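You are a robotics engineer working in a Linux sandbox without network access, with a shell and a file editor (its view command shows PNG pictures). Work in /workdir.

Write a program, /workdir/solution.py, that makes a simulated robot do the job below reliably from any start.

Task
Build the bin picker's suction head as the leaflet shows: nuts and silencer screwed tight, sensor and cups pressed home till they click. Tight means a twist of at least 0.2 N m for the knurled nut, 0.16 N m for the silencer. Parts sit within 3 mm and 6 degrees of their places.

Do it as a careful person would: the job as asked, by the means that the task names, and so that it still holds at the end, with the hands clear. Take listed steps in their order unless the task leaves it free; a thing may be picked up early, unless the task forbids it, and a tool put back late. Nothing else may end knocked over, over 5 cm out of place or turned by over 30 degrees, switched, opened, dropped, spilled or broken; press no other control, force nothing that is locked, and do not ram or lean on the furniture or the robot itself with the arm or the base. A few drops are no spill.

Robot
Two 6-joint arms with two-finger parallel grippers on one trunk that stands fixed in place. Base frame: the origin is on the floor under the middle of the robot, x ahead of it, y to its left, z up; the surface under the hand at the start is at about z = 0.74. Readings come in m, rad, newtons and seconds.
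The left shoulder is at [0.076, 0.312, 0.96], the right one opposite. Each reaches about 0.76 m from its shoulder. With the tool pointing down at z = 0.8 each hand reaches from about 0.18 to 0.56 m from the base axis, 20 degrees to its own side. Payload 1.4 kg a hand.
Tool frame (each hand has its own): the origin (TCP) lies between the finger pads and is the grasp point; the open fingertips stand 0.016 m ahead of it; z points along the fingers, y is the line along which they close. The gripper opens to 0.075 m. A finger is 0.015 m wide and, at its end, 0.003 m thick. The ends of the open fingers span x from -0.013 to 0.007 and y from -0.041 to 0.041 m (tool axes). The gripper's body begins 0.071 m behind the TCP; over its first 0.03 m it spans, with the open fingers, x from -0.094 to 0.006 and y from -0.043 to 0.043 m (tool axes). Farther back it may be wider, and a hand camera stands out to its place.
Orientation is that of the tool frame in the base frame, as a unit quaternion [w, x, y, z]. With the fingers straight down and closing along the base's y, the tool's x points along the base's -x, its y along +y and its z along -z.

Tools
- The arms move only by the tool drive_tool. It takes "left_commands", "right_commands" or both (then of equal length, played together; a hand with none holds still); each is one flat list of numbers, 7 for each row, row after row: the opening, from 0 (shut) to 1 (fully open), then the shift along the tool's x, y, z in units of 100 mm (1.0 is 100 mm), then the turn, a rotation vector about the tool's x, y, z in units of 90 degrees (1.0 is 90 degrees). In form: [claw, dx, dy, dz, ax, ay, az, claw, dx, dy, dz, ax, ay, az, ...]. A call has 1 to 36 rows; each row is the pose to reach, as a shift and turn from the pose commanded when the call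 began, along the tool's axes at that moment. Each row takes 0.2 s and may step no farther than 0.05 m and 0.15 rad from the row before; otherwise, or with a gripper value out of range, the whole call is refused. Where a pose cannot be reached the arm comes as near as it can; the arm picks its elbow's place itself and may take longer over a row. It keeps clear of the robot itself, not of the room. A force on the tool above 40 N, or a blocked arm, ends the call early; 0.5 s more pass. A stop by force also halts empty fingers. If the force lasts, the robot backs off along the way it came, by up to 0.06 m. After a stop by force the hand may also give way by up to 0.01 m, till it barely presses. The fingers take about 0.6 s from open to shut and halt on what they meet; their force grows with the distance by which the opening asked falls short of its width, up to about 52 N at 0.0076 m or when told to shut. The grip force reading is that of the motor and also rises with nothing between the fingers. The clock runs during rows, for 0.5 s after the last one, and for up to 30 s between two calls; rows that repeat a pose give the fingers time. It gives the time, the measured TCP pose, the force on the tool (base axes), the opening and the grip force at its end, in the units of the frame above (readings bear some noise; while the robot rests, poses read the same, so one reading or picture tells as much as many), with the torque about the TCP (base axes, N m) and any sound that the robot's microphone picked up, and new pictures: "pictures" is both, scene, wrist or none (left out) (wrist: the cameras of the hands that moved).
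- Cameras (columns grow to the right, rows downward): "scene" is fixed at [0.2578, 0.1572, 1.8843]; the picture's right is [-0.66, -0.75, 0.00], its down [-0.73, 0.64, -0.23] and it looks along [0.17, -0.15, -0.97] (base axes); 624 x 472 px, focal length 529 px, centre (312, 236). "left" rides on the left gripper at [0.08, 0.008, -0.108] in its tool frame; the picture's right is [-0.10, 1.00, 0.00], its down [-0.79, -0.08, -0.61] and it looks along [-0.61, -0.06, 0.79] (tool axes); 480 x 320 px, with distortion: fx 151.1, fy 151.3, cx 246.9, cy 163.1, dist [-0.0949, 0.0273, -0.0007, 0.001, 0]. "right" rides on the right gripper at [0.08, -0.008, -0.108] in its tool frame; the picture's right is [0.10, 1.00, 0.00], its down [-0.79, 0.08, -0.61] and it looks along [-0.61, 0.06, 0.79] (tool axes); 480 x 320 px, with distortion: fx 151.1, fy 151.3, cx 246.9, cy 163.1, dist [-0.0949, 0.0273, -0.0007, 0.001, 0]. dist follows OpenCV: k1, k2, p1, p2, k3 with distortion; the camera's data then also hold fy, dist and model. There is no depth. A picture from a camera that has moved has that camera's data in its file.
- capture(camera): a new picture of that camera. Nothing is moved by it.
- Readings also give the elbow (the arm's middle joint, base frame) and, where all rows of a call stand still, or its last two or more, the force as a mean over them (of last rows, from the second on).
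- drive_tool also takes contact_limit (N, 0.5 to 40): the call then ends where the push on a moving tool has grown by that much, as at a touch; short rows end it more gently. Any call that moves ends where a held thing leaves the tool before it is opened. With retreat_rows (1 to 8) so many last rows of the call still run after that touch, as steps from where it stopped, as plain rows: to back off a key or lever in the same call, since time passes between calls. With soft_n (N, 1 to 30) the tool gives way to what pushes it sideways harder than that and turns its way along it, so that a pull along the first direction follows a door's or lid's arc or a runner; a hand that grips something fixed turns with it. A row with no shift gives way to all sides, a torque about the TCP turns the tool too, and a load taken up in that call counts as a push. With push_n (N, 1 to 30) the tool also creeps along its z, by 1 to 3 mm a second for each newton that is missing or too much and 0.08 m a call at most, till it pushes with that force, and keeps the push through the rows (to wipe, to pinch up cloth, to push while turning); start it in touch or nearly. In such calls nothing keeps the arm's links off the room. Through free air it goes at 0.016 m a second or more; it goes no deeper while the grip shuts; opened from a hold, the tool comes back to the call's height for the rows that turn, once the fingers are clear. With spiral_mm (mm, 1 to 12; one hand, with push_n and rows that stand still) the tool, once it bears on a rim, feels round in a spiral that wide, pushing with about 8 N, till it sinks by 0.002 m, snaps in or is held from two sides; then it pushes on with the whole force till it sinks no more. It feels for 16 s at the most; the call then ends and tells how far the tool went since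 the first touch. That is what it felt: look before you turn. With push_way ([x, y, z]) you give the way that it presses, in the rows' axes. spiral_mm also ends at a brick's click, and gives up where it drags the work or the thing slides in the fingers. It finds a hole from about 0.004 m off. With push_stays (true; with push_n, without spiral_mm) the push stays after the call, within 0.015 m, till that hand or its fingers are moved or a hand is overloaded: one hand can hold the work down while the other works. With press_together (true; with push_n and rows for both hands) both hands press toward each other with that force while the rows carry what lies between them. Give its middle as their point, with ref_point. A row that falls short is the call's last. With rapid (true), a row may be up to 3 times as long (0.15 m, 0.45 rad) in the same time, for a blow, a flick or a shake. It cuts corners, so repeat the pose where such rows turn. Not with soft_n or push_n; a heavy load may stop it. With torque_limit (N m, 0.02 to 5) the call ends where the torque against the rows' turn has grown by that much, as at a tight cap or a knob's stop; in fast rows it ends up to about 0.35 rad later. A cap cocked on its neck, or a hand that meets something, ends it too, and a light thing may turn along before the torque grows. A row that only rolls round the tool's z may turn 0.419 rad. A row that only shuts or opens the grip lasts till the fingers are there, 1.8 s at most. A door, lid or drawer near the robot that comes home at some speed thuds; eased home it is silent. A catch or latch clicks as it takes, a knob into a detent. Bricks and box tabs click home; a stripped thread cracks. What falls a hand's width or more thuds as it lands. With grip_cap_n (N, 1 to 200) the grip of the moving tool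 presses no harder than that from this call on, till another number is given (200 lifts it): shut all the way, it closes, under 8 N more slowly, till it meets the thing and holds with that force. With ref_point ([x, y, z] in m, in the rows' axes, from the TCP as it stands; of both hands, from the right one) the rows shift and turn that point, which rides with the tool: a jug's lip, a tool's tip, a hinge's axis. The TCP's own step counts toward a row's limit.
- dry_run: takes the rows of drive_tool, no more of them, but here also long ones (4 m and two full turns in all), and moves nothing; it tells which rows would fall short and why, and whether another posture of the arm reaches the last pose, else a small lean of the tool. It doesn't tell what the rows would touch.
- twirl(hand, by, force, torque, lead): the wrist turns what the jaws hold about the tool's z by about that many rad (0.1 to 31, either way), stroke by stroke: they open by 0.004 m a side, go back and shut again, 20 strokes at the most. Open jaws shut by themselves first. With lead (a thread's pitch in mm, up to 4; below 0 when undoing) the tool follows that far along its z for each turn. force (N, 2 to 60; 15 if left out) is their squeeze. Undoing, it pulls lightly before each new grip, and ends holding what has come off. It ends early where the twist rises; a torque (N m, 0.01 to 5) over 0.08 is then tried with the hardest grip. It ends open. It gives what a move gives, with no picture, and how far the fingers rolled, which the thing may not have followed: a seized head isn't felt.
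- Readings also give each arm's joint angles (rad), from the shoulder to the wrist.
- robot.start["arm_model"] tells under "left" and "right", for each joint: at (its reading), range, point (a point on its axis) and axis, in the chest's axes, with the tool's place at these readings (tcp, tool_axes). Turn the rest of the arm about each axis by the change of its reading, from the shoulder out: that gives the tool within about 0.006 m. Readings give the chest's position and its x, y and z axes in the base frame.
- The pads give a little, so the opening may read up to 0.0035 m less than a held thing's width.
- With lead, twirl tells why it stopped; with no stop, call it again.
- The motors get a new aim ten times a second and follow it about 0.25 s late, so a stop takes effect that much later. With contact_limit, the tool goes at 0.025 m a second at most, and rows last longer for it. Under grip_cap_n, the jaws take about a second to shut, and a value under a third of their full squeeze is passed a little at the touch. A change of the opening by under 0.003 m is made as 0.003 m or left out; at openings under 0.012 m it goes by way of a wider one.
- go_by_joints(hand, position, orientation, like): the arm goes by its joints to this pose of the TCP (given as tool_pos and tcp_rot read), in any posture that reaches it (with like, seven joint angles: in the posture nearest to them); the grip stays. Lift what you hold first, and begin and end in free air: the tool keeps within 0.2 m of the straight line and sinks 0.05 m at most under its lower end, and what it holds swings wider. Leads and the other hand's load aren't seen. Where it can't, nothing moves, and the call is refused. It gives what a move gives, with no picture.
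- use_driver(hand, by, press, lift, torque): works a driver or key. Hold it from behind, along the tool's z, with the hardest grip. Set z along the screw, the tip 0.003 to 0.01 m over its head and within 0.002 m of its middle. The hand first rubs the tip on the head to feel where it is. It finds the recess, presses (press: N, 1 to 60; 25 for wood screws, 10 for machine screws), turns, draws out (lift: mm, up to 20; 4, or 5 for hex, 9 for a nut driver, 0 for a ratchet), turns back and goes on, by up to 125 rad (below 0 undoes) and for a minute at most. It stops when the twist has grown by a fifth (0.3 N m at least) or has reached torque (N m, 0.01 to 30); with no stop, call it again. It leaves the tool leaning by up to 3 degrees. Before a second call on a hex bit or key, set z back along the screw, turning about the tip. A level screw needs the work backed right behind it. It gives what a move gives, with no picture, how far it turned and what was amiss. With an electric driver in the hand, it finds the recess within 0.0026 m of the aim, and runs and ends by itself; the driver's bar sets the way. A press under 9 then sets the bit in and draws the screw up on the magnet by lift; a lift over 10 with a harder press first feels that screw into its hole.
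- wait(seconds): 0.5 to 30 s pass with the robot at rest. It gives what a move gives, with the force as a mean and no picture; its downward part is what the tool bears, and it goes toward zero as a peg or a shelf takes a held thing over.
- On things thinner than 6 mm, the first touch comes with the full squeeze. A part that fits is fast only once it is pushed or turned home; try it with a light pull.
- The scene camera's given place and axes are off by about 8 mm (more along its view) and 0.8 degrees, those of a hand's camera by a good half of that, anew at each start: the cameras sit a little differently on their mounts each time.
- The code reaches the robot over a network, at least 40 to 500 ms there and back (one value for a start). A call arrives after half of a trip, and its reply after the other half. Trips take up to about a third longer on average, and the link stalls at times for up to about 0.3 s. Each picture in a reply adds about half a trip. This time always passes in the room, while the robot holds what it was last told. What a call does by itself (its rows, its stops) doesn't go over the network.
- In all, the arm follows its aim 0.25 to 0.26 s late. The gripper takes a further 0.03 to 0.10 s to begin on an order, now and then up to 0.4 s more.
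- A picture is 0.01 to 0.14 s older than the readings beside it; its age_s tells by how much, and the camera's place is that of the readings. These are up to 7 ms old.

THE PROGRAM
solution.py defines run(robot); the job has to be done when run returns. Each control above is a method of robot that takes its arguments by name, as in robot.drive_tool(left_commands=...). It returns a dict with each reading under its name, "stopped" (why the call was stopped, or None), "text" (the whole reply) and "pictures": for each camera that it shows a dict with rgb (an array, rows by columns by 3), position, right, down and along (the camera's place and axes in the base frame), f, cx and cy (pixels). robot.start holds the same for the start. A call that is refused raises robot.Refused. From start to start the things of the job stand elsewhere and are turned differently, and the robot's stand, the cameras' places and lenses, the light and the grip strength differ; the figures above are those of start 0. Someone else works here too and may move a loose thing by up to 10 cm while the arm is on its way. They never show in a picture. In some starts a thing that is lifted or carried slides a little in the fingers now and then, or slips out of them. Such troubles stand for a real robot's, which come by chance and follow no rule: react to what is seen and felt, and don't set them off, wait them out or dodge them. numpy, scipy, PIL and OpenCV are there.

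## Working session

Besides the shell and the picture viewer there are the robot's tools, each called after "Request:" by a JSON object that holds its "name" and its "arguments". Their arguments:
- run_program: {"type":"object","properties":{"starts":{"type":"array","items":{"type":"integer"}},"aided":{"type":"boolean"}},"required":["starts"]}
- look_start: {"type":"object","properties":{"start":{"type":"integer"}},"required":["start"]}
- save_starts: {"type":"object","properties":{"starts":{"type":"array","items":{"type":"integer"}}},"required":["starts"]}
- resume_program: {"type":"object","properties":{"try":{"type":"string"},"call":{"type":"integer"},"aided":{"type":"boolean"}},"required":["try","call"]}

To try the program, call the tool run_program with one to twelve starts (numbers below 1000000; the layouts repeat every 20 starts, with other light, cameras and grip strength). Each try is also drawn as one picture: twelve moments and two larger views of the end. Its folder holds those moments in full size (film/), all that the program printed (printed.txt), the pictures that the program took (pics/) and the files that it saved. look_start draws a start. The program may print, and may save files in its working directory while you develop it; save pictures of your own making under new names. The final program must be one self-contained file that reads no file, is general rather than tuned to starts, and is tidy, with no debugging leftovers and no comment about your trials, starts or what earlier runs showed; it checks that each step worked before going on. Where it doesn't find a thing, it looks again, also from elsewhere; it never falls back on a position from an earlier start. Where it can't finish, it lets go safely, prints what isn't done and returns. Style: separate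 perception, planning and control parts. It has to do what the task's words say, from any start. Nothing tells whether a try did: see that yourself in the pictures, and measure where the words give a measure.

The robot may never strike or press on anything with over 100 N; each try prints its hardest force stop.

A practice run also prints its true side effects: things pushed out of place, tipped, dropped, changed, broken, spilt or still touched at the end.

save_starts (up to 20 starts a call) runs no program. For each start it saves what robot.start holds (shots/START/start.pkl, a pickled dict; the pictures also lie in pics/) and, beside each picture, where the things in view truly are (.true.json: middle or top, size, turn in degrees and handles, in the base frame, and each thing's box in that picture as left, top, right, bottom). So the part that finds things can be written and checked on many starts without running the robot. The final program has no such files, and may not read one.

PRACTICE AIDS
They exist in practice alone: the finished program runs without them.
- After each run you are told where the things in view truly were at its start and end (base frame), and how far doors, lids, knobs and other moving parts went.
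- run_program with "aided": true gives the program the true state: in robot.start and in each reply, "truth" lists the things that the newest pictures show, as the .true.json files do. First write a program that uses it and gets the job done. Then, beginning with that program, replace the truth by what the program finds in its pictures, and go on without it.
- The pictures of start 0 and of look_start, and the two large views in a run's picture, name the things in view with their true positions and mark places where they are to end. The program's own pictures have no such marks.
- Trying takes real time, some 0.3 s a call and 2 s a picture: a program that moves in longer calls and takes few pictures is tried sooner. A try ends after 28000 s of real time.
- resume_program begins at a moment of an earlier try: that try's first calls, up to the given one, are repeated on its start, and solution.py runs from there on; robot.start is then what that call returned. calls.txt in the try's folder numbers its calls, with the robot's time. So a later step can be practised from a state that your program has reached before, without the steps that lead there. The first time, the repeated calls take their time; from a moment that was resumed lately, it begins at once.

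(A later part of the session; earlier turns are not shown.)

```bash
cd /workdir && cat src/a_geometry.py src/b_models.py
```

```text
"""Builds the bin picker's suction head with two arms, guided by their wrist cameras.

Lengths are in millimetres, angles in radians unless named otherwise, poses are 4 x 4 matrices
in the robot's base frame.
"""
import cv2
import numpy as np
from scipy.spatial import ConvexHull
from scipy.spatial.transform import Rotation

DEG = np.pi / 180
UP = np.array([0.0, 0.0, 1.0])
TABLE = 740.0


class Trouble(Exception):
    """A step did not work."""


class Lost(Trouble):
    """A thing is no longer at the place where it was believed to be."""

    def __init__(self, message, place):
        super().__init__(message)
        self.place = place


# ======================================================================================
# Geometry
# ======================================================================================

def rot(vector):
    return cv2.Rodrigues(np.asarray(vector, float))[0]


def rotvec(matrix):
    return Rotation.from_matrix(matrix).as_rotvec()


def pose(place=(0, 0, 0), axes=np.eye(3)):
    T = np.eye(4)
    T[:3, :3], T[:3, 3] = axes, place
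    return T


def inverse(T):
    return pose(-T[:3, :3].T @ T[:3, 3], T[:3, :3].T)


def carry(T, points):
    return np.asarray(points, float) @ T[:3, :3].T + T[:3, 3]


def shifted(T, shift):
    return pose(T[:3, 3] + shift, T[:3, :3])


def twisted(T, twist, pivot=None):
    """T turned by twist[3:] about the pivot (its own origin by default), then shifted by twist[:3]."""
    pivot = T[:3, 3] if pivot is None else pivot
    R = rot(twist[3:])
    return pose(pivot + R @ (T[:3, 3] - pivot) + twist[:3], R @ T[:3, :3])


def turned(T, angle, pivot):
    """T turned about the vertical through the pivot."""
    return twisted(T, np.r_[0, 0, 0, 0, 0, angle], pivot)


def difference(A, B):
    """The twist that takes B to A."""
    return np.r_[A[:3, 3] - B[:3, 3], rotvec(A[:3, :3] @ B[:3, :3].T)]


def norm(vector):
    return float(np.linalg.norm(vector))


def wrap(angle):
    return (angle + np.pi) % (2 * np.pi) - np.pi


def yaw_of(T):
    return np.arctan2(-T[0, 1], T[1, 1])


def tilt_of(T):
    return np.arccos(np.clip(T[2, 2], -1, 1))


def tool_axes(heading, lean):
    """Fingers down, leaning forward along the heading, with the jaws closing level."""
    return rot(UP * heading) @ rot([0, -lean, 0]) @ np.diag([-1.0, 1.0, -1.0])


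def between(A, B, step, turn):
    """Poses along the straight way from A (left out) to B."""
    twist = difference(B, A)
    n = int(max(1, np.ceil(norm(twist[:3]) / step), np.ceil(norm(twist[3:]) / turn)))
    return [twisted(A, twist * k / n) for k in range(1, n + 1)]


# ======================================================================================
# Shapes of the things. A shape has bounding planes (if it is solid) and yields edges as seen
# from an eye: points, their tangents, outward directions, a tint and whether each one shows.
# A tint is the mix of red, green and blue that is higher inside the edge than outside it.
# ======================================================================================

TINTS = dict(blue=(-1, 0, 1), red=(1, -1.4, 0), white=(0, 0, 1), green=(-1, 1, 0), yellow=(0, 1, -1),
             dark=(-1, 0, 0), brass=(0.4, -0.2, -1), hole=(-0.3, -0.5, -0.7), bright=(0.3, 0.4, 0.4),
             grey=(-1, 0, 1), rim=(1, -0.4, 0), pale=(0, 1, 0))


def circle(n):
    angle = (np.arange(n) + 0.5) * 2 * np.pi / n
    outward = np.c_[np.cos(angle), np.sin(angle), np.zeros(n)]
    return outward, np.cross(UP, outward)


def segment(a, b, outward, tint, n, shows=True):
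    way = b - a
    return (a + np.outer((np.arange(n) + 0.5) / n, way), np.tile(way / norm(way), (n, 1)),
            np.tile(outward, (n, 1)), tint, np.full(n, shows))


class Block:
    def __init__(self, low, high, tint=None, crease=None, foot=True):
        self.low, self.high = np.array(low, float), np.array(high, float)
        self.tint, self.crease, self.foot = tint, crease, foot
        self.planes = np.r_[np.c_[np.eye(3), -self.high], np.c_[-np.eye(3), self.low]]
        self.top = self.high[2]

    def edges(self, eye):
        found, axes = [], np.eye(3)
        for a in range(3 if self.tint else 0):
            b, c = (a + 1) % 3, (a + 2) % 3
            length = self.high[a] - self.low[a]
            for sb, sc in ((-1, -1), (-1, 1), (1, -1), (1, 1)):
                start = self.low.copy()
                start[b] = self.high[b] if sb > 0 else self.low[b]
                start[c] = self.high[c] if sc > 0 else self.low[c]
                faces = int((eye[b] - start[b]) * sb > 0) + int((eye[c] - start[c]) * sc > 0)
                upper = a != 2 and start[2] == self.top
                outward, n = sb * axes[b] + sc * axes[c], int(np.clip(length / 6, 2, 44))
                if faces == 1 and (upper or self.foot):
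                    found.append(segment(start, start + length * axes[a], outward, self.tint, n))
                elif faces == 2 and upper and self.crease:
                    found.append(segment(start, start + length * axes[a], outward * [1, 1, -1], self.crease, n))
        return found


class Round:
    """An upright cylinder or cone."""

    def __init__(self, y, z0, z1, r0, r1=None, tint=None, foot=False, cap=True, n=20):
        self.centre = np.array([0.0, y, 0.0])
        self.z0, self.top, self.r0, self.r1 = z0, z1, r0, r0 if r1 is None else r1
        self.tint, self.foot, self.cap = tint, foot, cap
        self.slope = (self.r0 - self.r1) / (z1 - z0)
        self.outward, self.tangent = circle(n)
        around = circle(16)[0][:, :2]
        sides = np.c_[around, np.full(16, self.slope), -around[:, 1] * y - 0.99 * r0 - self.slope * z0]
        self.planes = np.r_[sides / np.hypot(1, self.slope), [[0, 0, 1, -z1], [0, 0, -1, z0]]]

    def edges(self, eye):
        if not self.tint:
            return []
        eye, found = eye - self.centre, []
        for z, r, up, wanted in ((self.top, self.r1, 1, self.cap), (self.z0, self.r0, -1, self.foot)):
            if wanted:
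                rim = self.outward * r + UP * z
                facing = ((eye - rim) * (self.outward + self.slope * UP)).sum(1) > 0
                found.append((rim + self.centre, self.tangent, self.outward + up * UP, self.tint,
                              facing != ((eye[2] - z) * up > 0)))
        graze = (self.r0 - self.slope * (eye[2] - self.z0)) / max(np.hypot(eye[0], eye[1]), 1e-6)
        for side in (-1, 1) if abs(graze) < 1 else ():
            angle = np.arctan2(eye[1], eye[0]) + side * np.arccos(graze)
            out = np.array([np.cos(angle), np.sin(angle), 0])
            found.append(segment(self.centre + out * self.r0 + UP * self.z0, self.centre + out * self.r1 + UP * self.top,
                                 out, self.tint, int(np.clip((self.top - self.z0) / 2.5, 2, 8))))
        return found


class Ring:
    """A level circle on a face (tint inside, or outside if inward) or round a wall (tint away from wall's sign)."""
    planes = None

    def __init__(self, y, z, r, tint, inward=False, wall=0, n=20):
        self.outward, self.tangent = circle(n)
        self.points = self.outward * r + [0, y, z]
        self.tint, self.inward, self.wall = tint, inward, wall

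    def edges(self, eye):
        sight = eye - self.points
        if self.wall:
            facing = (sight * self.outward).sum(1) > 0.25 * np.linalg.norm(sight[:, :2], axis=1)
            return [(self.points, self.tangent, np.tile(UP * self.wall, (len(sight), 1)), self.tint, facing)]
        return [(self.points, self.tangent, -self.outward if self.inward else self.outward, self.tint, sight[:, 2] > 0)]


class Line:
    planes = None

    def __init__(self, a, b, outward, tint, n):
        self.edge = segment(np.array(a, float), np.array(b, float), outward, tint, n)

    def edges(self, eye):
        return [self.edge]


class Hull:
    def __init__(self, points):
        self.planes = np.unique(np.round(ConvexHull(np.array(points, float)).equations, 6), axis=0)

    def edges(self, eye):
        return []


# Every model has its origin at the middle of its foot and its long side along y.
DECK = 64.0
POCKETS = (-60, -20, 20, 60)
STUDS = (-104, 104)
STUD_TOP = DECK + 30
PORT, PORT_TOP = 160, DECK + 7.6
SOCKET = -160
RACK_SLOTS = (-105, -63, -21, 21, 63, 105)

MODELS = {
    'manifold': [Block((-26.6, -181.7, 34.4), (26.6, 181.7, DECK), 'blue'),
                 *[Ring(y, DECK, 9.3, 'hole') for y in POCKETS], Ring(SOCKET, DECK, 9.1, 'hole'),
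                 *[Round(y, DECK, STUD_TOP, 4) for y in STUDS],
                 Round(PORT, DECK, PORT_TOP, 10.7, tint='brass'), Ring(PORT, PORT_TOP, 6.7, 'dark'),
                 Block((-55, -81, 0), (55, 81, 5)), Round(0, 5, 34.4, 30), Block((-8, 181, 40), (8, 206, 57))],
    'rack': [Block((-25.7, -127.6, 0), (25.7, 127.6, 4), 'dark'),
             Block((-15.1, -120, 4), (15.1, 120, 11.9), 'dark', 'bright', foot=False)],
    'tray': [Block((-25.9, -115.1, 0), (25.9, 115.1, 5.1), 'dark')],
    'gasket': [Block((-28, -120, 0), (28, 120, 4), 'red'), *[Ring(y, 4, 10.3, 'rim', True, n=28) for y in POCKETS],
               *[Ring(y, 4, 4.5, 'rim', True, n=16) for y in STUDS]],
    'plate': [Block((-27.9, -120.2, 0), (27.9, 120.2, 16.2), 'white'), *[Ring(y, 16.2, 4.4, 'hole', n=12) for y in STUDS],
              *[Round(y, 19.2, 30, 4, tint='brass', n=8) for y in POCKETS],
              *[Round(y, 16.2, 19.2, 6, tint='brass', foot=True, n=12) for y in POCKETS]],
    'filter': [Round(0, 0, 3.6, 8.6, tint='hole', foot=True, cap=False), Ring(0, 3.6, 8.6, 'bright', wall=-1),
               Round(0, 3.6, 22.3, 8.8, tint='pale', cap=False), Ring(0, 22.3, 8.6, 'bright', wall=1),
               Round(0, 22.3, 26, 8.8, 7.8, tint='hole')],
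    'nozzle': [Round(0, 0, 40, 6.4, tint='brass', n=12), Ring(0, 40.5, 2.8, 'dark', n=10)],
    'sensor': [Round(0, 0, 37, 8.8), Round(0, 37, 44.3, 8.7, tint='yellow'), Ring(0, 37, 8.7, 'yellow', wall=-1),
               Ring(0, 44.4, 5.3, 'yellow', True, n=12)],
    'nut': [Round(0, 0, 4, 9), Round(0, 4, 15.3, 13.8, tint='grey', n=14), Ring(0, 15, 13.3, 'bright', wall=-1),
            Ring(0, 16.4, 8.9, 'brass'), Ring(0, 16.1, 4.2, 'dark', n=10)],
    'silencer': [Round(0, 0, 33, 15.7, tint='hole', foot=True), Round(0, 33, 35.5, 15.7, 14.3, tint='hole'),
                 Ring(0, 36, 10.9, 'rim')],
    'large cup': [Round(0, 0, 11, 8.8, tint='green', foot=True, cap=False), Round(0, 13, 33, 16),
                  Round(0, 33, 34, 18, tint='green', n=28)],
    'small cup': [Round(0, 0, 11, 8.8, tint='yellow', foot=True, cap=False), Round(0, 13, 33, 12),
                  Round(0, 33, 34, 13.6, tint='yellow', n=28)],
}


HALF_LENGTHS = {'manifold': 200, 'rack': 128, 'tray': 115, 'gasket': 120, 'plate': 120}
FIXTURES = ('manifold', 'rack', 'tray')


class Thing:
    def __init__(self, kind, T, shapes=None):
        self.kind, self.T = kind, T
        self.shapes = MODELS[kind] if shapes is None else shapes
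        self.rest = T           # where it was last taken from
        self.fitted = False     # it sits on the manifold

    @property
    def place(self):
        return self.T[:3, 3]

    @property
    def long(self):
        return self.kind in HALF_LENGTHS

    @property
    def height(self):
        return max(shape.top for shape in self.shapes if shape.planes is not None)


# The gripper in its tool frame. A finger's sections: z, back edge's x, thickness.
FINGER = ((16, -5, 3), (-4, -19, 5.6), (-16, -27, 8.4), (-30, -37, 15), (-46, -55, 21), (-66, -92, 23))
FINGER_FRONT = 7.0


def gripper_solids(width, margin=1.5):
    solids = [Block((-96, -47, -200), (8, 47, -60))]
    for side in (-1, 1):
        for sections in (FINGER[:3], FINGER[2:5], FINGER[4:]):
            solids.append(Hull([(x, side * (width / 2 + y), z + margin * (z > 0)) for z, back, thick in sections
                                for x in (back - margin, FINGER_FRONT + margin) for y in (-margin / 2, thick + margin)]))
    return solids


def finger_outline(width):
    """The fingers' edges as their own camera sees them."""
    lines = []
    for side in (-1, 1):
        outer = [(FINGER_FRONT, side * (width / 2 + y), z)
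                 for y, z in ((2.52, 14), (3.95, 6), (5.61, -4), (8.37, -16), (14.73, -30))]
        inner = [(x, side * width / 2, z) for x, z in ((-4.58, 14.5), (-14.29, 4), (-24.66, -12), (-35.82, -30))]
        lines += [Line(a, b, (0, side, 0), 'dark', 5) for a, b in zip(outer, outer[1:])]
        lines += [Line(a, b, (0, -side, 0), 'dark', 5) for a, b in zip(inner, inner[1:])]
        lines.append(Line((6, side * (width / 2 + 0.5), 16), (6, side * (width / 2 + 2), 16), UP, 'dark', 2))
    return lines


def gripper_points(width):
    """Points all over the fingers, the gripper's body and the camera, for clearance checks."""
    z, back, thick = np.array(FINGER[::-1], float).T
    points = []
    for level in (16, 13, 10, 6, 2, -3, -9, -16, -24, -33, -44, -55, -66):
        for x in np.linspace(np.interp(level, z, back), FINGER_FRONT, 4 if level > 0 else 7):
            points += [(x, side * (width / 2 + y), level) for side in (-1, 1) for y in (0, np.interp(level, z, thick))]
    points += [(x, y, level) for x in np.linspace(-94, 8, 8) for y in np.linspace(-45, 45, 7) for level in (-66, -100)]
    points += [(x, y, level) for x in (30, 50, 65, 80, 96) for y in (-24, -8, 8, 24) for level in (-96 - 10 * (x < 60), -125)]
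    return np.array(points, float)
```

```bash
cd /workdir && cat src/c_tracking.py src/d_bench.py
```

```text
# ======================================================================================
# Perception: fitting the models' edges to the pictures
# ======================================================================================

def picture_pose(picture):
    axes = np.array([picture['right'], picture['down'], picture['along']]).T
    return pose(np.array(picture['position']) * 1000, Rotation.from_matrix(axes).as_matrix())


class View:
    """A picture and the pose of its camera; doubt is how far that may be off, as a twist about the pivot."""

    def __init__(self, picture, T, doubt=(0,) * 6, pivot=None, gain=1.0, riders=()):
        self.picture = picture
        self.image = picture['rgb'].astype(np.float32) * np.float32(gain)
        self.T, self.expected, self.doubt = T, T, np.array(doubt, float)
        self.pivot = T[:3, 3] if pivot is None else pivot
        self.riders = list(riders)      # solids that move with the camera: (shapes, pose in its frame)
        self.reading = None             # what the arm read as the picture was taken

    @property
    def eye(self):
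        return self.T[:3, 3]

    def project(self, points, T=None):
        """Pixels of the points, and which of them lie in the picture."""
        T, lens = self.T if T is None else T, self.picture
        local = (points - T[:3, 3]) @ T[:3, :3]
        x, y = local[:, :2].T / np.maximum(local[:, 2], 0.1)
        r = np.minimum(x * x + y * y, 9)
        k1, k2, p1, p2, k3 = lens.get('dist', np.zeros(5))
        radial = 1 + r * (k1 + r * (k2 + r * k3))
        u = (x * radial + 2 * p1 * x * y + p2 * (r + 2 * x * x)) * lens['f'] + lens['cx']
        v = (y * radial + p1 * (r + 2 * y * y) + 2 * p2 * x * y) * lens.get('fy', lens['f']) + lens['cy']
        rows, columns = self.image.shape[:2]
        return np.c_[u, v], (local[:, 2] > 15) & (r < 4.5) & (u > 3) & (u < columns - 4) & (v > 3) & (v < rows - 4)

    def colours(self, pixels):
        pixels = np.atleast_3d(pixels.T).T.astype(np.float32) if pixels.ndim == 2 else pixels.astype(np.float32)
        return cv2.remap(self.image, pixels[..., 0], pixels[..., 1], cv2.INTER_CUBIC, borderMode=cv2.BORDER_REPLICATE)

    def hidden(self, points, things):
        """Which points lie behind the things or behind what rides with the camera."""
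        behind = np.zeros(len(points), bool)
        length = np.linalg.norm(points - self.eye, axis=1)
        for shapes, T in [(t.shapes, t.T) for t in things] + [(s, self.T @ T) for s, T in self.riders]:
            eye, sight = carry(inverse(T), self.eye), (points - self.eye) @ T[:3, :3]
            for planes in (shape.planes for shape in shapes if shape.planes is not None):
                rate = sight @ planes[:, :3].T
                reach = -(planes[:, :3] @ eye + planes[:, 3] + 0.3) / np.where(np.abs(rate) < 1e-9, 1e-9, rate)
                enter, leave = np.where(rate < 0, reach, 0).max(1), np.where(rate >= 0, reach, 9).min(1)
                behind |= (enter < leave) & (enter < 1 - 1 / length)
        return behind


class Edges:
    """The edge points of some things that a view should show."""

    def __init__(self, view, things, others=()):
        rows = [np.zeros((0, 13))]
        for k, thing in enumerate(things):
            R, eye = thing.T[:3, :3], carry(inverse(thing.T), view.eye)
            for points, tangent, outward, tint, shows in (e for shape in thing.shapes for e in shape.edges(eye)):
                rows.append(np.c_[carry(thing.T, points), tangent @ R.T, outward @ R.T,
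                                  np.tile(np.r_[TINTS[tint], k], (len(points), 1))][shows])
        rows = np.vstack(rows)
        rows = rows[view.project(rows[:, :3])[1]]
        rows = rows[~view.hidden(rows[:, :3], [*things, *others])]
        self.view, self.points, self.tint, self.owner = view, rows[:, :3], rows[:, 9:12], rows[:, 12].astype(int)
        self.pixels = view.project(self.points)[0]
        along = view.project(self.points + 0.1 * rows[:, 3:6])[0] - self.pixels
        out = view.project(self.points + 0.1 * rows[:, 6:9])[0] - self.pixels
        normal = along[:, ::-1] * [1, -1] / (np.linalg.norm(along, axis=1, keepdims=True) + 1e-12)
        self.normal = normal * np.where((normal * out).sum(1) < 0, -1, 1)[:, None]

    def seek(self, reach):
        """How far along each normal the edge lies in the picture (pixels), and how sharp it is there."""
        if not len(self.points):
            return np.zeros(0), np.zeros(0)
        step = 0.25
        s = np.arange(-reach - 1, reach + 1.01, step)
        line = self.pixels[:, None] + s[None, :, None] * self.normal[:, None]
        across = (self.normal[:, ::-1] * [1, -1])[:, None]
        colours = sum(self.view.colours(line + k * across) for k in (-0.6, 0, 0.6)) / 3
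        light = np.minimum(0.35 + colours.mean((1, 2)) / 130, 1)
        profile = (colours * self.tint[:, None]).sum(2) / light[:, None]
        fall, s = (profile[:, :-6] - profile[:, 6:]) / (6 * step), s[3:-3]
        peak = (fall[:, 1:-1] >= fall[:, :-2]) & (fall[:, 1:-1] > fall[:, 2:])
        merit = np.where(peak, fall[:, 1:-1], 0) * np.exp(-0.5 * (s[1:-1] / reach) ** 2)
        i, j = np.arange(len(fall)), merit.argmax(1) + 1
        a, b, c = fall[i, j - 1], fall[i, j], fall[i, j + 1]
        return s[j] + step * np.clip(0.5 * (a - c) / np.minimum(a - 2 * b + c, -1e-6), -1, 1), b * (merit.max(1) > 0)

    def gradient(self):
        """Pixels along each normal per millimetre that the point moves."""
        return np.stack([((self.view.project(self.points + 0.1 * axis)[0] - self.pixels) * self.normal).sum(1) / 0.1
                         for axis in np.eye(3)], axis=1)

    def contrast(self, pixels, blur=1.0):
        """Mean evidence (0 to 1) for the edges lying at each of several sets of pixels."""
        step = self.view.colours(pixels - blur * self.normal) - self.view.colours(pixels + blur * self.normal)
        return np.clip((step * self.tint).sum(2) / 40, -0.3, 1).mean(1)


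def fit(views, things, doubts, reaches=(5, 3, 2, 1.5), others=(), hinge=(0, 0, 0), steady=False):
    """Moves the cameras, and the things that have a doubt, till the edges match the pictures.

    Things turn about the hinge in their own frame. Returns, for each thing, how many of its edge points were matched and how many should show.
    """
    movers = list(views) + [thing for thing in things if thing in doubts]
    doubt = np.concatenate([view.doubt * (not steady) for view in views] + [doubts[thing] for thing in movers[len(views):]])
    starts = [view.expected for view in views] + [thing.T for thing in movers[len(views):]]
    anchors = [carry(inverse(view.expected), view.pivot) for view in views] + [hinge] * (len(movers) - len(views))
    free = doubt > 0
    for reach in reaches:
        pivots = [carry(mover.T, anchor) for mover, anchor in zip(movers, anchors)]
        slopes, offsets, sharpness, owners = [], [], [], []
        for v, view in enumerate(views):
            edges = Edges(view, things, others)
            pull, slope = edges.gradient(), np.zeros((len(edges.points), len(doubt)))
            for m, mover in enumerate(movers):
                if m == v or m >= len(views):
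                    sign = -1.0 if m == v else (edges.owner == things.index(mover))[:, None]
                    slope[:, 6 * m:6 * m + 6] = sign * np.c_[pull, np.cross(edges.points - pivots[m], pull)]
            for store, value in zip((slopes, offsets, sharpness, owners), (slope, *edges.seek(reach), edges.owner)):
                store.append(value)
        slope, offset, sharp, owner = (np.concatenate(x) for x in (slopes, offsets, sharpness, owners))
        slope = slope[:, free] * doubt[free]
        gone = np.concatenate([np.r_[pivot - carry(start, anchor), difference(mover.T, start)[3:]]
                               for mover, start, anchor, pivot in zip(movers, starts, anchors, pivots)])[free] / doubt[free]
        change, noise = np.zeros(free.sum()), max(0.6, reach / 3)
        for _ in range(8):
            weight = np.clip((sharp - 4) / 14, 0, 1) / noise ** 2 / (1 + ((slope @ change - offset) / (0.6 * noise)) ** 2)
            change = np.linalg.solve((slope.T * weight) @ slope + np.eye(len(change)), (slope.T * weight) @ offset - gone)
        twists = np.zeros(len(doubt))
        twists[free] = change * doubt[free]
        for mover, twist, pivot in zip(movers, twists.reshape(-1, 6), pivots):
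            mover.T = twisted(mover.T, twist, pivot)
    matched = (sharp > 5) & (np.abs(slope @ change - offset) < 0.8)
    return {thing: (int(matched[owner == k].sum()), int((owner == k).sum())) for k, thing in enumerate(things)}


def share(support, least=10):
    matched, shown = support
    return matched / max(shown, least)


def swing_camera(view, things, span):
    """Turns the camera, by up to span, to where the things' edges match best."""
    for span, n in ((span, 6), (span / 5, 2)):
        edges = Edges(view, things)
        if not len(edges.points):
            return
        steps = np.linspace(-span, span, 2 * n + 1)
        options = [view.T @ pose(axes=rot([a, b, c])) for a in steps for b in steps for c in steps[::2]]
        pixels = np.array([view.project(edges.points, T)[0] for T in options])
        view.T = options[int(np.argmax(edges.contrast(pixels, 1 + 15 * span)))]


def agreement(support):
    """The share of edge points that matched, but for one thing that may have been moved; none if a fixture is amiss."""
    total = np.sum(list(support.values()), axis=0)
    if any(thing.kind in FIXTURES and counts[1] > max(total[1] / 5, 40) and share(counts) < 0.45 for thing, counts in support.items()):
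        return 0.0
    moved = [counts for thing, counts in support.items() if thing.kind not in FIXTURES and share(counts) < 0.3]
    return max(share(total - counts, 60) for counts in [(0, 0), *moved])


def align(view, things, doubts, spans):
    """Fits the view's pose, and the things that have a doubt, from swings of several spans till the edges match.

    Returns how well they agree, each thing's counts and each thing's pose as fitted.
    """
    before, tries = {thing: thing.T for thing in things}, []
    for span in spans:
        view.T = view.expected
        if span:
            swing_camera(view, things, span)
        support = fit([view], things, doubts, (8, 5, 3, 2, 1.5) if span else (5, 3, 2, 1.5))
        tries.append((agreement(support), support, {thing: thing.T for thing in things}, view.T))
        for thing in things:
            thing.T = before[thing]
        if tries[-1][0] > 0.7:
            break
    quality, support, found, view.T = max(tries, key=lambda result: result[0])
    return quality, support, found


def fit_mount(pictures, mount, width, gain):
    """The camera's pose on the gripper, from where it shows the fingers."""
    fingers = Thing('fingers', pose(), finger_outline(width))
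    views = [View(picture, mount, gain=gain) for picture in pictures]
    fit(views, [fingers], {fingers: (8, 8, 8, 0, 0, 0)}, (10, 8, 5, 3, 2, 1.5))
    return inverse(fingers.T) @ mount


# ======================================================================================
# Perception: finding things by their colours
# ======================================================================================

PALETTE = dict(table=(140, 100, 64), blue=(25, 70, 130), red=(210, 70, 45), white=(200, 190, 175), dark=(45, 43, 40),
               green=(45, 140, 55), yellow=(215, 160, 25))
# A kind's colour, and the width, length and mean height of the patch that it shows in that colour.
PATCHES = {'manifold': ('blue', 54, 363, 62), 'gasket': ('red', 56, 240, 3), 'plate': ('white', 60, 240, 9),
           'rack': ('dark', 54, 255, 5), 'tray': ('dark', 52, 230, 4),
           'large cup': ('green', 36, 36, 28), 'small cup': ('yellow', 28, 28, 28),
           'nut': ('white', 28, 28, 13), 'silencer': ('dark', 36, 36, 20),
           'sensor': ('yellow', 18, 18, 42), 'nozzle': ('yellow', 14, 14, 35), 'filter': ('dark', 20, 20, 20)}


def hue(colours):
    log = np.log(np.maximum(colours, 0) + 14.0)
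    return log - 0.6 * log.mean(-1, keepdims=True)


def table_gain(views):
    """The gain on red, green and blue that gives the table its usual colour in these views."""
    points = np.array([(x, y, TABLE) for x in range(300, 650, 10) for y in range(-450, 450, 10)], float)
    colours = []
    for view in views:
        pixels, inside = view.project(points)
        colours.append(view.colours(pixels)[0][inside & ~view.hidden(points, [])])
    gain = np.array(PALETTE['table']) / np.maximum(np.median(np.vstack(colours), axis=0), 10)
    return np.clip(gain / gain[1], 0.75, 1.3) * np.clip(gain[1], 0.5, 2)


class Chart:
    """The colours in a view, laid out on the table's plane; what the things hide is left blank."""
    STEP = 3.0

    def __init__(self, view, things=()):
        x, y = np.meshgrid(np.arange(200, 800, self.STEP), np.arange(-660, 660, self.STEP))
        self.eye, self.points = view.eye, np.dstack([x, y, np.full_like(x, TABLE)])
        pixels, inside = view.project(self.points.reshape(-1, 3))
        self.known = (inside & ~view.hidden(self.points.reshape(-1, 3), [])).reshape(x.shape)
        seen = hue(view.colours(pixels.reshape(*x.shape, 2)))
        self.labels = np.argmin([((seen - hue(np.array(colour))) ** 2).sum(2) for colour in PALETTE.values()], axis=0)
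        self.labels[view.hidden(self.points.reshape(-1, 3), things).reshape(x.shape)] = -1

    def guesses(self, kind, floor, count):
        """Scores and poses of the patches that look most like such a thing standing at that height."""
        colour, width, length, height = PATCHES[kind]
        scale = (self.eye[2] - TABLE) / (self.eye[2] - floor - height)
        evidence = (((self.labels == list(PALETTE).index(colour)) - 0.5) * self.known).astype(np.float32)
        reach = int((length / 2 + 20) * scale / self.STEP)
        x, y = np.mgrid[-reach:reach + 1, -reach:reach + 1][::-1] * self.STEP / scale
        yaws, scores = np.arange(-90, 90, 4) * DEG if length > width else [0.0], []
        for yaw in yaws:
            across, along = np.abs(x * np.cos(yaw) + y * np.sin(yaw)), np.abs(y * np.cos(yaw) - x * np.sin(yaw))
            outside = np.maximum(across - width / 2, along - length / 2) if length > width else np.hypot(x, y) - width / 2
            core = (np.hypot(x, y) < 7.5) & (kind == 'nut')
            inner, band = (outside < 0) & ~core, (outside > 2) & (outside < 12)
            kernel = inner / inner.sum() - (band + 3 * core) / (band + 3 * core).sum()
            scores.append(cv2.filter2D(evidence, -1, kernel.astype(np.float32)))
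        score, turn, found = np.max(scores, axis=0), np.argmax(scores, axis=0), []
        while len(found) < count and score.max() > 0.12:
            peak = np.unravel_index(score.argmax(), score.shape)
            place = self.eye + (self.points[peak] - self.eye) / scale
            if np.hypot(place[0], abs(place[1]) - 250) < 720:
                found.append((score[peak], pose(np.r_[place[:2], floor], rot(UP * yaws[turn[peak]]))))
            score[np.linalg.norm(self.points - self.points[peak], axis=2) < 0.4 * (width + length) * scale] = 0
        return found


# ======================================================================================
# Perception: what is known of the bench
# ======================================================================================

# How many of each kind there are and how high over the table they stand, in the order in which they are sought.
KIT = {'manifold': (1, 0), 'gasket': (1, 14), 'plate': (1, 14), 'large cup': (2, 6), 'small cup': (2, 6),
       'rack': (1, 0), 'tray': (1, 0), 'sensor': (1, 4), 'nozzle': (1, 4), 'filter': (4, 4),
       'silencer': (1, 0), 'nut': (2, 0)}
RACKED = ('sensor', 'nozzle', 'filter')


class Bench:
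    def __init__(self):
        self.things, self.last_view = [], None

    def all(self, kind):
        return [thing for thing in self.things if thing.kind == kind]

    def one(self, kind):
        return self.all(kind)[0]

    def others(self, thing):
        return [other for other in self.things if other is not thing]

    def around(self, hand, radius=280):
        return [thing for thing in near(self.things, hand.true[:3, 3], radius) if thing is not hand.load]

    def missing(self):
        return [kind for kind, (count, _) in KIT.items() if len(self.all(kind)) < count]

    def fixture_near(self, place):
        return min((thing for thing in self.things if thing.kind in FIXTURES), key=lambda thing: span_to(thing, place))

    # ---- finding ---------------------------------------------------------------------

    def survey(self, views):
        """Maps the bench afresh from views whose poses are only roughly known. Returns those that could be placed."""
        self.things = []
        if not self.find_manifold(views):
            return []
        placed = [view for view in views if align(view, self.things, {}, (0.1, 0.2, 0))[0] > 0.4]
        for kinds in (('gasket', 'plate'), KIT, KIT):
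            self.refine(placed)
            self.seek(placed, kinds)
        return placed

    def find_manifold(self, views):
        guesses = [(score, view, T) for view in views for score, T in Chart(view).guesses('manifold', TABLE, 1) if score > 0.4]
        if not guesses:
            return False
        best = yaw_of(max(guesses, key=lambda guess: guess[0])[2])
        place = np.median([T[:3, 3] for _, _, T in guesses], axis=0)
        yaw = best + np.median([wrap(2 * (yaw_of(T) - best)) / 2 for _, _, T in guesses])
        ways = [Thing('manifold', pose(place, rot(UP * (yaw + turn)))) for turn in (0, np.pi)]
        qualities = [np.mean([align(view, [thing], {}, (0.1, 0.2))[0] for _, view, _ in guesses]) for thing in ways]
        if max(qualities) > 0.4:
            self.things.append(ways[int(np.argmax(qualities))])
        return bool(self.things)

    def refine(self, views):
        """Fits all cameras and things to all the views at once."""
        if views:
            fit(views, self.things, {thing: (20, 20, 0, 0, 0, 0.1 * thing.long) for thing in self.things}, (3, 2, 1.5, 1.5))

    def seek(self, views, kinds=KIT):
        """Adds the missing things that the views show."""
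        kinds = [kind for kind in self.missing() if kind in kinds]
        bulky = [thing for thing in self.things if thing.kind in ('manifold', 'gasket', 'plate')]
        charts = [Chart(view, bulky) for view in views if kinds]
        for kind in kinds:
            count, floor = KIT[kind]
            if kind in RACKED:
                guesses = [rack.T @ pose((0, y, floor)) for rack in self.all('rack') for y in RACK_SLOTS]
            else:
                guesses = [guess for chart in charts for guess in chart.guesses(kind, TABLE + floor, 2 + 3 * count)]
                guesses = [T for _, T in sorted(guesses, key=lambda guess: -guess[0])]
            for thing in self.confirm(kind, guesses, views):
                if len(self.all(kind)) < count and self.has_room(thing):
                    self.things.append(thing)

    def has_room(self, thing):
        half = HALF_LENGTHS.get(thing.kind, 0)
        inside = [(0, y, z) for y in np.arange(-half, half + 1, 8) for z in (10 if thing.kind in RACKED else 2, thing.height - 1)]
        return gaps(carry(thing.T, inside), near(self.things, thing.place, half + 40)).min() > 0.5

    def confirm(self, kind, guesses, views):
        """The things whose edges the views show at or near the guessed poses, the clearest first."""
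        found, tried = [], []
        for thing in (Thing(kind, T) for T in guesses):
            doubt, reaches = (((15, 15, 0, 0, 0, 0.05), (8, 5, 3, 2, 1.5)) if thing.long else
                              ((1, 1, 0, 0, 0, 0), (2, 1.5)) if kind in RACKED else ((6, 6, 0, 0, 0, 0), (4, 2.5, 1.5)))
            if self.has_room(thing) and all(norm(thing.place - place) > 5 + 10 * thing.long for place in tried):
                tried.append(thing.place)
                support = fit(views, [thing], {thing: doubt}, reaches, near(self.things, thing.place, 200), steady=True)
                tried.append(thing.place)
                found.append((share(support[thing], 150 if thing.long else 35), thing))
        return [thing for shown, thing in sorted(found, key=lambda pair: -pair[0]) if shown > 0.5]

    # ---- tracking --------------------------------------------------------------------

    def look(self, hand, loose=None):
        """Finds from its newest picture where the hand is, measured from the nearest fixture.

        The things in loose (with their doubts) are located afresh. Returns how well each thing showed,
        or nothing if the picture is not recognised.
        """
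        loose = loose or {}
        anchor = self.fixture_near(next((thing.place for thing in loose), hand.true[:3, 3]))
        things = [thing for thing in self.things if thing is anchor or thing in loose or thing in self.around(hand)]
        doubts = {thing: (2, 2, 0, 0, 0, 0.01 * thing.long) for thing in things
                  if thing is not anchor and not (thing.fitted and anchor.kind == 'manifold')} | loose
        view = hand.view((4, 4, 4, 0.02, 0.02, 0.02))
        quality, support, found = align(view, things, doubts, (0, 0.05, 0.12))
        if quality < 0.56:
            return {}
        hand.seen_at(view)
        self.last_view = view
        for thing in loose:
            if share(support[thing]) > 0.4:
                thing.T = found[thing]
        return {thing: share(counts) for thing, counts in support.items()}

    def inspect_load(self, hand, doubt, reaches=(4, 2.5, 1.5)):
        """Finds from its newest picture how the load lies in the fingers. Returns that, and how well it showed.

        The doubt is along the hand's heading, along its jaws and upward.
        """
        frame = inverse(pose(hand.true[:3, 3], rot(UP * yaw_of(hand.true))))
        load, *others = (Thing(thing.kind, frame @ thing.T) for thing in [hand.load, *self.around(hand)])
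        view = View(hand.picture, frame @ hand.true @ hand.mount, gain=hand.gain,
                    riders=[(gripper_solids(hand.width), inverse(hand.mount))])
        support = fit([view], [load], {load: doubt}, reaches, others, carry(inverse(hand.grip), PINCH))
        return inverse(frame @ hand.true) @ load.T, share(support[load])
```

```bash
cd /workdir && cat dev/devlib.py build.py ed.py; ls dev runs
```

```text
# ---- dev helpers
import pickle,time,os,sys,traceback,builtins,types
np.set_printoptions(suppress=True,linewidth=220,formatter={'float':lambda x:f'{x:.1f}'},legacy='1.25')
LOG=[];LOOKS=[];SNAPS={};DEV=open('dev.txt','w',buffering=1)
def dev(*a): builtins.print(*a,file=DEV)
def print(*a): dev('!!!!',f'[{ROBOT.n}]',*a);builtins.print(f'[{ROBOT.n}]',*a)
NAMES={'filter cartridge':'filter','ejector nozzle':'nozzle','gasket':'gasket','cup plate':'plate','knurled nut':'nut','silencer':'silencer','proximity sensor':'sensor','large suction cup':'large cup','small suction cup':'small cup'}
class Spy:
    def __init__(s,robot):
        s.r=robot;s.start=robot.start;s.Refused=robot.Refused;s.n=0;s.last=robot.start;s.truth=robot.start.get('truth');s.t0=time.time()
        s.keep('start',{},robot.start)
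    job=None
    def keep(s,name,kw,r):
        LOG.append((name,kw,{k:({c:{a:b for a,b in p.items() if a!='rgb'} for c,p in v.items()} if k=='pictures' else v) for k,v in r.items()},time.time()-s.t0))
        for c,p in r.get('pictures',{}).items(): p['call']=s.n;p['cam']=c
    def __getattr__(s,name):
        f=getattr(s.r,name)
        def g(**kw):
            s.n+=1;r=f(**kw);s.last=r;s.keep(name,kw,r)
            if r.get('truth') and r.get('pictures'): s.truth=r['truth']
            return r
        return g
def true_of(robot,thing):
    ts=[t for t in (robot.truth or []) if NAMES.get(t['name'])==thing.kind]
    if not ts: return None
    c=carry(thing.T,(0,0,thing.height/2))
    try:
        M=robot.job.bench.one('manifold').T;o=np.array([50,-50,0])*(start_no()%20==16)
        Y=pose(np.array([565.5,49.5,740])+o);c=carry(Y@inverse(M),c)
    except Exception: pass
    t=min(ts,key=lambda t:norm(np.array(t['centre'])*1e3-c))
    return np.array(t['centre'])*1e3,c,t
def tell(robot,hand,tag,thing=None,goal=None):
    s=f'[{robot.n}] {hand.side[0]} {tag} w={hand.width:.1f} F={hand.force} Mz={hand.moment[2]:.2f}'
    if goal is not None:
        d=difference(hand.true,goal);s+=f' off={d[:3]} {d[3:]/DEG}'
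    if thing is not None and hand.picture is not None:
        r=true_of(robot,thing)
        if r: s+=f' TRUE={r[0].round().astype(int)} {r[2]["tilt"]}/{r[2]["yaw"]:.0f} e-t={r[1]-r[0]}'
    if robot.last.get('stopped'): s+=' STOP '+str(robot.last['stopped'])
    dev(s)
def state(self,hand):
    return dict(call=hand.picture['call'],side=hand.side,pred=hand.true,read=hand.read,lag=hand.lag,mount=hand.mount,gain=hand.gain,width=hand.width,grip=hand.grip,
             load=self.things.index(hand.load) if hand.load in self.things else None,things=[(t.kind,t.T,t.fitted) for t in self.things])
_look=Bench.look
def look(self,hand,loose=None):
    pred=hand.true;rec=state(self,hand);rec['loose']={self.things.index(t):d for t,d in (loose or {}).items()};LOOKS.append(rec)
    r=_look(self,hand,loose);rec['true']=hand.true;rec['after']=[t.T for t in self.things]
    fx=max((q for t,q in r.items() if t.kind in FIXTURES),default=-1)
    tell(hand.robot,hand,getattr(hand,'who','')+f' q={fx:.2f} sur={difference(hand.true,pred)[:3]} '+' '.join(f'{t.kind}:{r.get(t,-1):.2f}' for t in loose or {}),hand.load or next(iter(loose or {}),None),getattr(hand,'goal',None))
    return r
Bench.look=look
def save(): pickle.dump((LOG,LOOKS),open('log.pkl','wb'));pickle.dump(SNAPS,open('snaps.pkl','wb'))
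_follow=Hand.follow
def follow(self,legs,picture=False,**o):
    try: return _follow(self,legs,picture,**o)
    finally:
        self.goal=next((l.goal for l in legs[::-1] if l.goal is not None),None);self.who=sys._getframe(1).f_code.co_name
        if self.who=='travel': self.who=sys._getframe(2).f_code.co_name
        if not picture or self.reply['stopped'] or self.emptied: tell(self.robot,self,self.who,None,self.goal)
        snd=[l for l in self.reply['text'].splitlines() if not l.startswith(('left_','right_','chest','time_s','right joints','left joints'))]
        if snd: dev('      TEXT',snd)
Hand.follow=follow
_m=types.ModuleType('core');sys.modules['core']=_m
for _n,_c in list(globals().items()):
    if isinstance(_c,type) and _c.__module__==__name__: _c.__module__='core';setattr(_m,_n,_c)
Hand.__getstate__=lambda h:{k:v for k,v in h.__dict__.items() if k not in('robot','reply','picture')}
Job.__getstate__=lambda h:{k:v for k,v in h.__dict__.items() if k not in('robot',)}
Bench.__getstate__=lambda h:dict(h.__dict__,last_view=None)
_names={id(v):k for k,v in MODELS.items()}
Thing.__getstate__=lambda t:dict(t.__dict__,shapes=_names.get(id(t.shapes),t.shapes))
def _ss(t,d): t.__dict__.update(d);t.shapes=MODELS[d['shapes']] if isinstance(d['shapes'],str) else d['shapes']
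Thing.__setstate__=_ss
def mark(name):
    dev(f'######## {name} call {ROBOT.n} t={ROBOT.last["time_s"]:.0f} cpu={time.process_time():.0f} real={time.time()-ROBOT.t0:.0f}');SNAPS[ROBOT.n]=pickle.dumps(ROBOT.job)
def restore(robot,run,call):
    job=pickle.loads(pickle.load(open(f'/workdir/runs/{run}/snaps.pkl','rb'))[call]);robot.n=call;LOG[0][1]['n0']=call
    for p in robot.start.get('pictures',{}).values(): p['call']=call
    for h in job.hands: h.robot=robot;h.reply=robot.start;h.picture=robot.start.get('pictures',{}).get(h.side)
    job.robot=robot;robot.job=job
    return job
def start_no(): return int(os.getcwd().split('start')[-1].split('_')[0])
_init=Job.__init__
RESUME=None
def init(self,robot):
    if RESUME: self.__dict__.update(restore(robot,*RESUME).__dict__)
    else: _init(self,robot)
    robot.job=self
Job.__init__=init
_run=run
def run(robot):
    global ROBOT
    ROBOT=robot=Spy(robot)
    try: globals().get('exp',_run)(robot)
    except Exception: traceback.print_exc(file=sys.stdout);traceback.print_exc(file=DEV)
    finally: mark('end');save()
_lwl=Job.look_with_load
def lwl(self,hand):
    g=hand.grip;q=_lwl(self,hand);d=difference(hand.true@hand.grip,hand.true@g)
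    r=true_of(hand.robot,hand.load);LOOKS[-1]['grip2']=hand.grip
    dev(f'      load q={q:.2f} moved={d[:3]} {d[3:]/DEG} foot={hand.load.place} rv={rotvec(hand.load.T[:3,:3])/DEG}',f'e-t={r[1]-r[0]}' if r else '')
    return q
Job.look_with_load=lwl
def _wrap(name,before):
    f=getattr(Job,name)
    def g(self,*a,**k): before(self,*a,**k);return f(self,*a,**k)
    setattr(Job,name,g)
def desc(w): return f"{w.hand.side[0]} c={w.cost:.1f} ln={np.degrees(np.arccos(-w.grasp[2,2])):.0f} h={yaw_of(w.grasp)/DEG:.0f}>{'' if w.headings is None else np.degrees(w.headings).round().astype(int).tolist()}"
_wrap('fit_part',lambda s,*a:mark(f'fit {a}'))
_wrap('recover',lambda s,*a:mark(f'recover {a}'))
_wrap('pick',lambda s,w,t:dev(f'---- pick {t.kind} {t.place} {desc(w)}'))
_survey=Job.survey
def survey(self):
    _survey(self);dev('SURVEY',self.bench.one('manifold').place,f"{yaw_of(self.bench.one('manifold').T)/DEG:.1f}",*[f'{t.kind}{(r[1]-r[0])[:2]}' for t in self.bench.things for r in [true_of(ROBOT,t)] if r])
Job.survey=survey
import sys,glob,os
os.chdir('/workdir')
parts=[open(f).read() for f in sorted(glob.glob('src/[a-z]_*.py'))]
core=''.join(parts).rstrip('\n')+'\n'
open('dev/core.py','w').write(core)
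tail=''.join('\n\n'+open(f'dev/{t}.py').read() for t in sys.argv[1:])
open('solution.py','w').write(core+tail)
compile(core+tail,'solution.py','exec');print(len(core.splitlines()),'lines',sys.argv[1:])
def sub(f,a,b,n=1):
    p='/workdir/src/'+[x for x in __import__('os').listdir('/workdir/src') if x.startswith(f+'_')][0]
    s=open(p).read();assert s.count(a)>=1,(f,a[:60]);assert n==0 or s.count(a)==n,(f,s.count(a),a[:60]);open(p,'w').write(s.replace(a,b))
def cut(f,a,b):
    p='/workdir/src/'+[x for x in __import__('os').listdir('/workdir/src') if x.startswith(f+'_')][0]
    s=open(p).read();i=s.index(a);j=s.index(b,i) if b else len(s);open(p,'w').write(s[:i]+s[j:]);return s[i:j]
def put(f,a,b,new):
    p='/workdir/src/'+[x for x in __import__('os').listdir('/workdir/src') if x.startswith(f+'_')][0]
    s=open(p).read();i=s.index(a);j=s.index(b,i) if b else len(s);open(p,'w').write(s[:i]+new+s[j:])
dev:
F.pkl
S0.pkl
S1.pkl
S1b.pkl
S2.pkl
an2.py
an3.py
an4.py
ba.py
ba2.py
base0.py
core.py
crop.py
devlib.py
fing.py
fing2.py
fit0.py
geo.py
j1.py
kcal.py
kcal2.py
model0.py
p1.py
q1.py
replay.py
s1.py
s2.py
s3.py
s4.py
s5.py
s6.py
s7.py
s8.py
t1.py
t2.py
t3.py
t4.py
t5.py
t6.py
t7.py
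truth0.pkl
truth1.pkl
truth10.pkl
truth11.pkl
truth12.pkl
truth13.pkl
truth14.pkl
truth15.pkl
truth16.pkl
truth17.pkl
truth18.pkl
truth19.pkl
truth2.pkl
truth3.pkl
truth4.pkl
truth5.pkl
truth6.pkl
truth7.pkl
truth8.pkl
truth9.pkl
x1.py
x10.py
x11.py
x12.py
x13.py
x2.py
x3.py
x4.py
x5.py
x6.py
x7.py
x8.py
x9.py

runs:
002_start1
003_start10
004_start15
005_start10
006_start10
006_start3
007_start10
008_start10
009_start10
010_start10
011_start10
012_start10
013_start10
014_start10
015_start10
016_start0
016_start1
016_start2
016_start3
016_start4
016_start5
016_start6
016_start7
016_start8
016_start9
017_start16
017_start18
017_start3
017_start5
017_start7
017_start9
018_start0
018_start1
018_start2
018_start3
019_start0
019_start1
019_start16
019_start2
019_start4
019_start6
019_start7
019_start8
```

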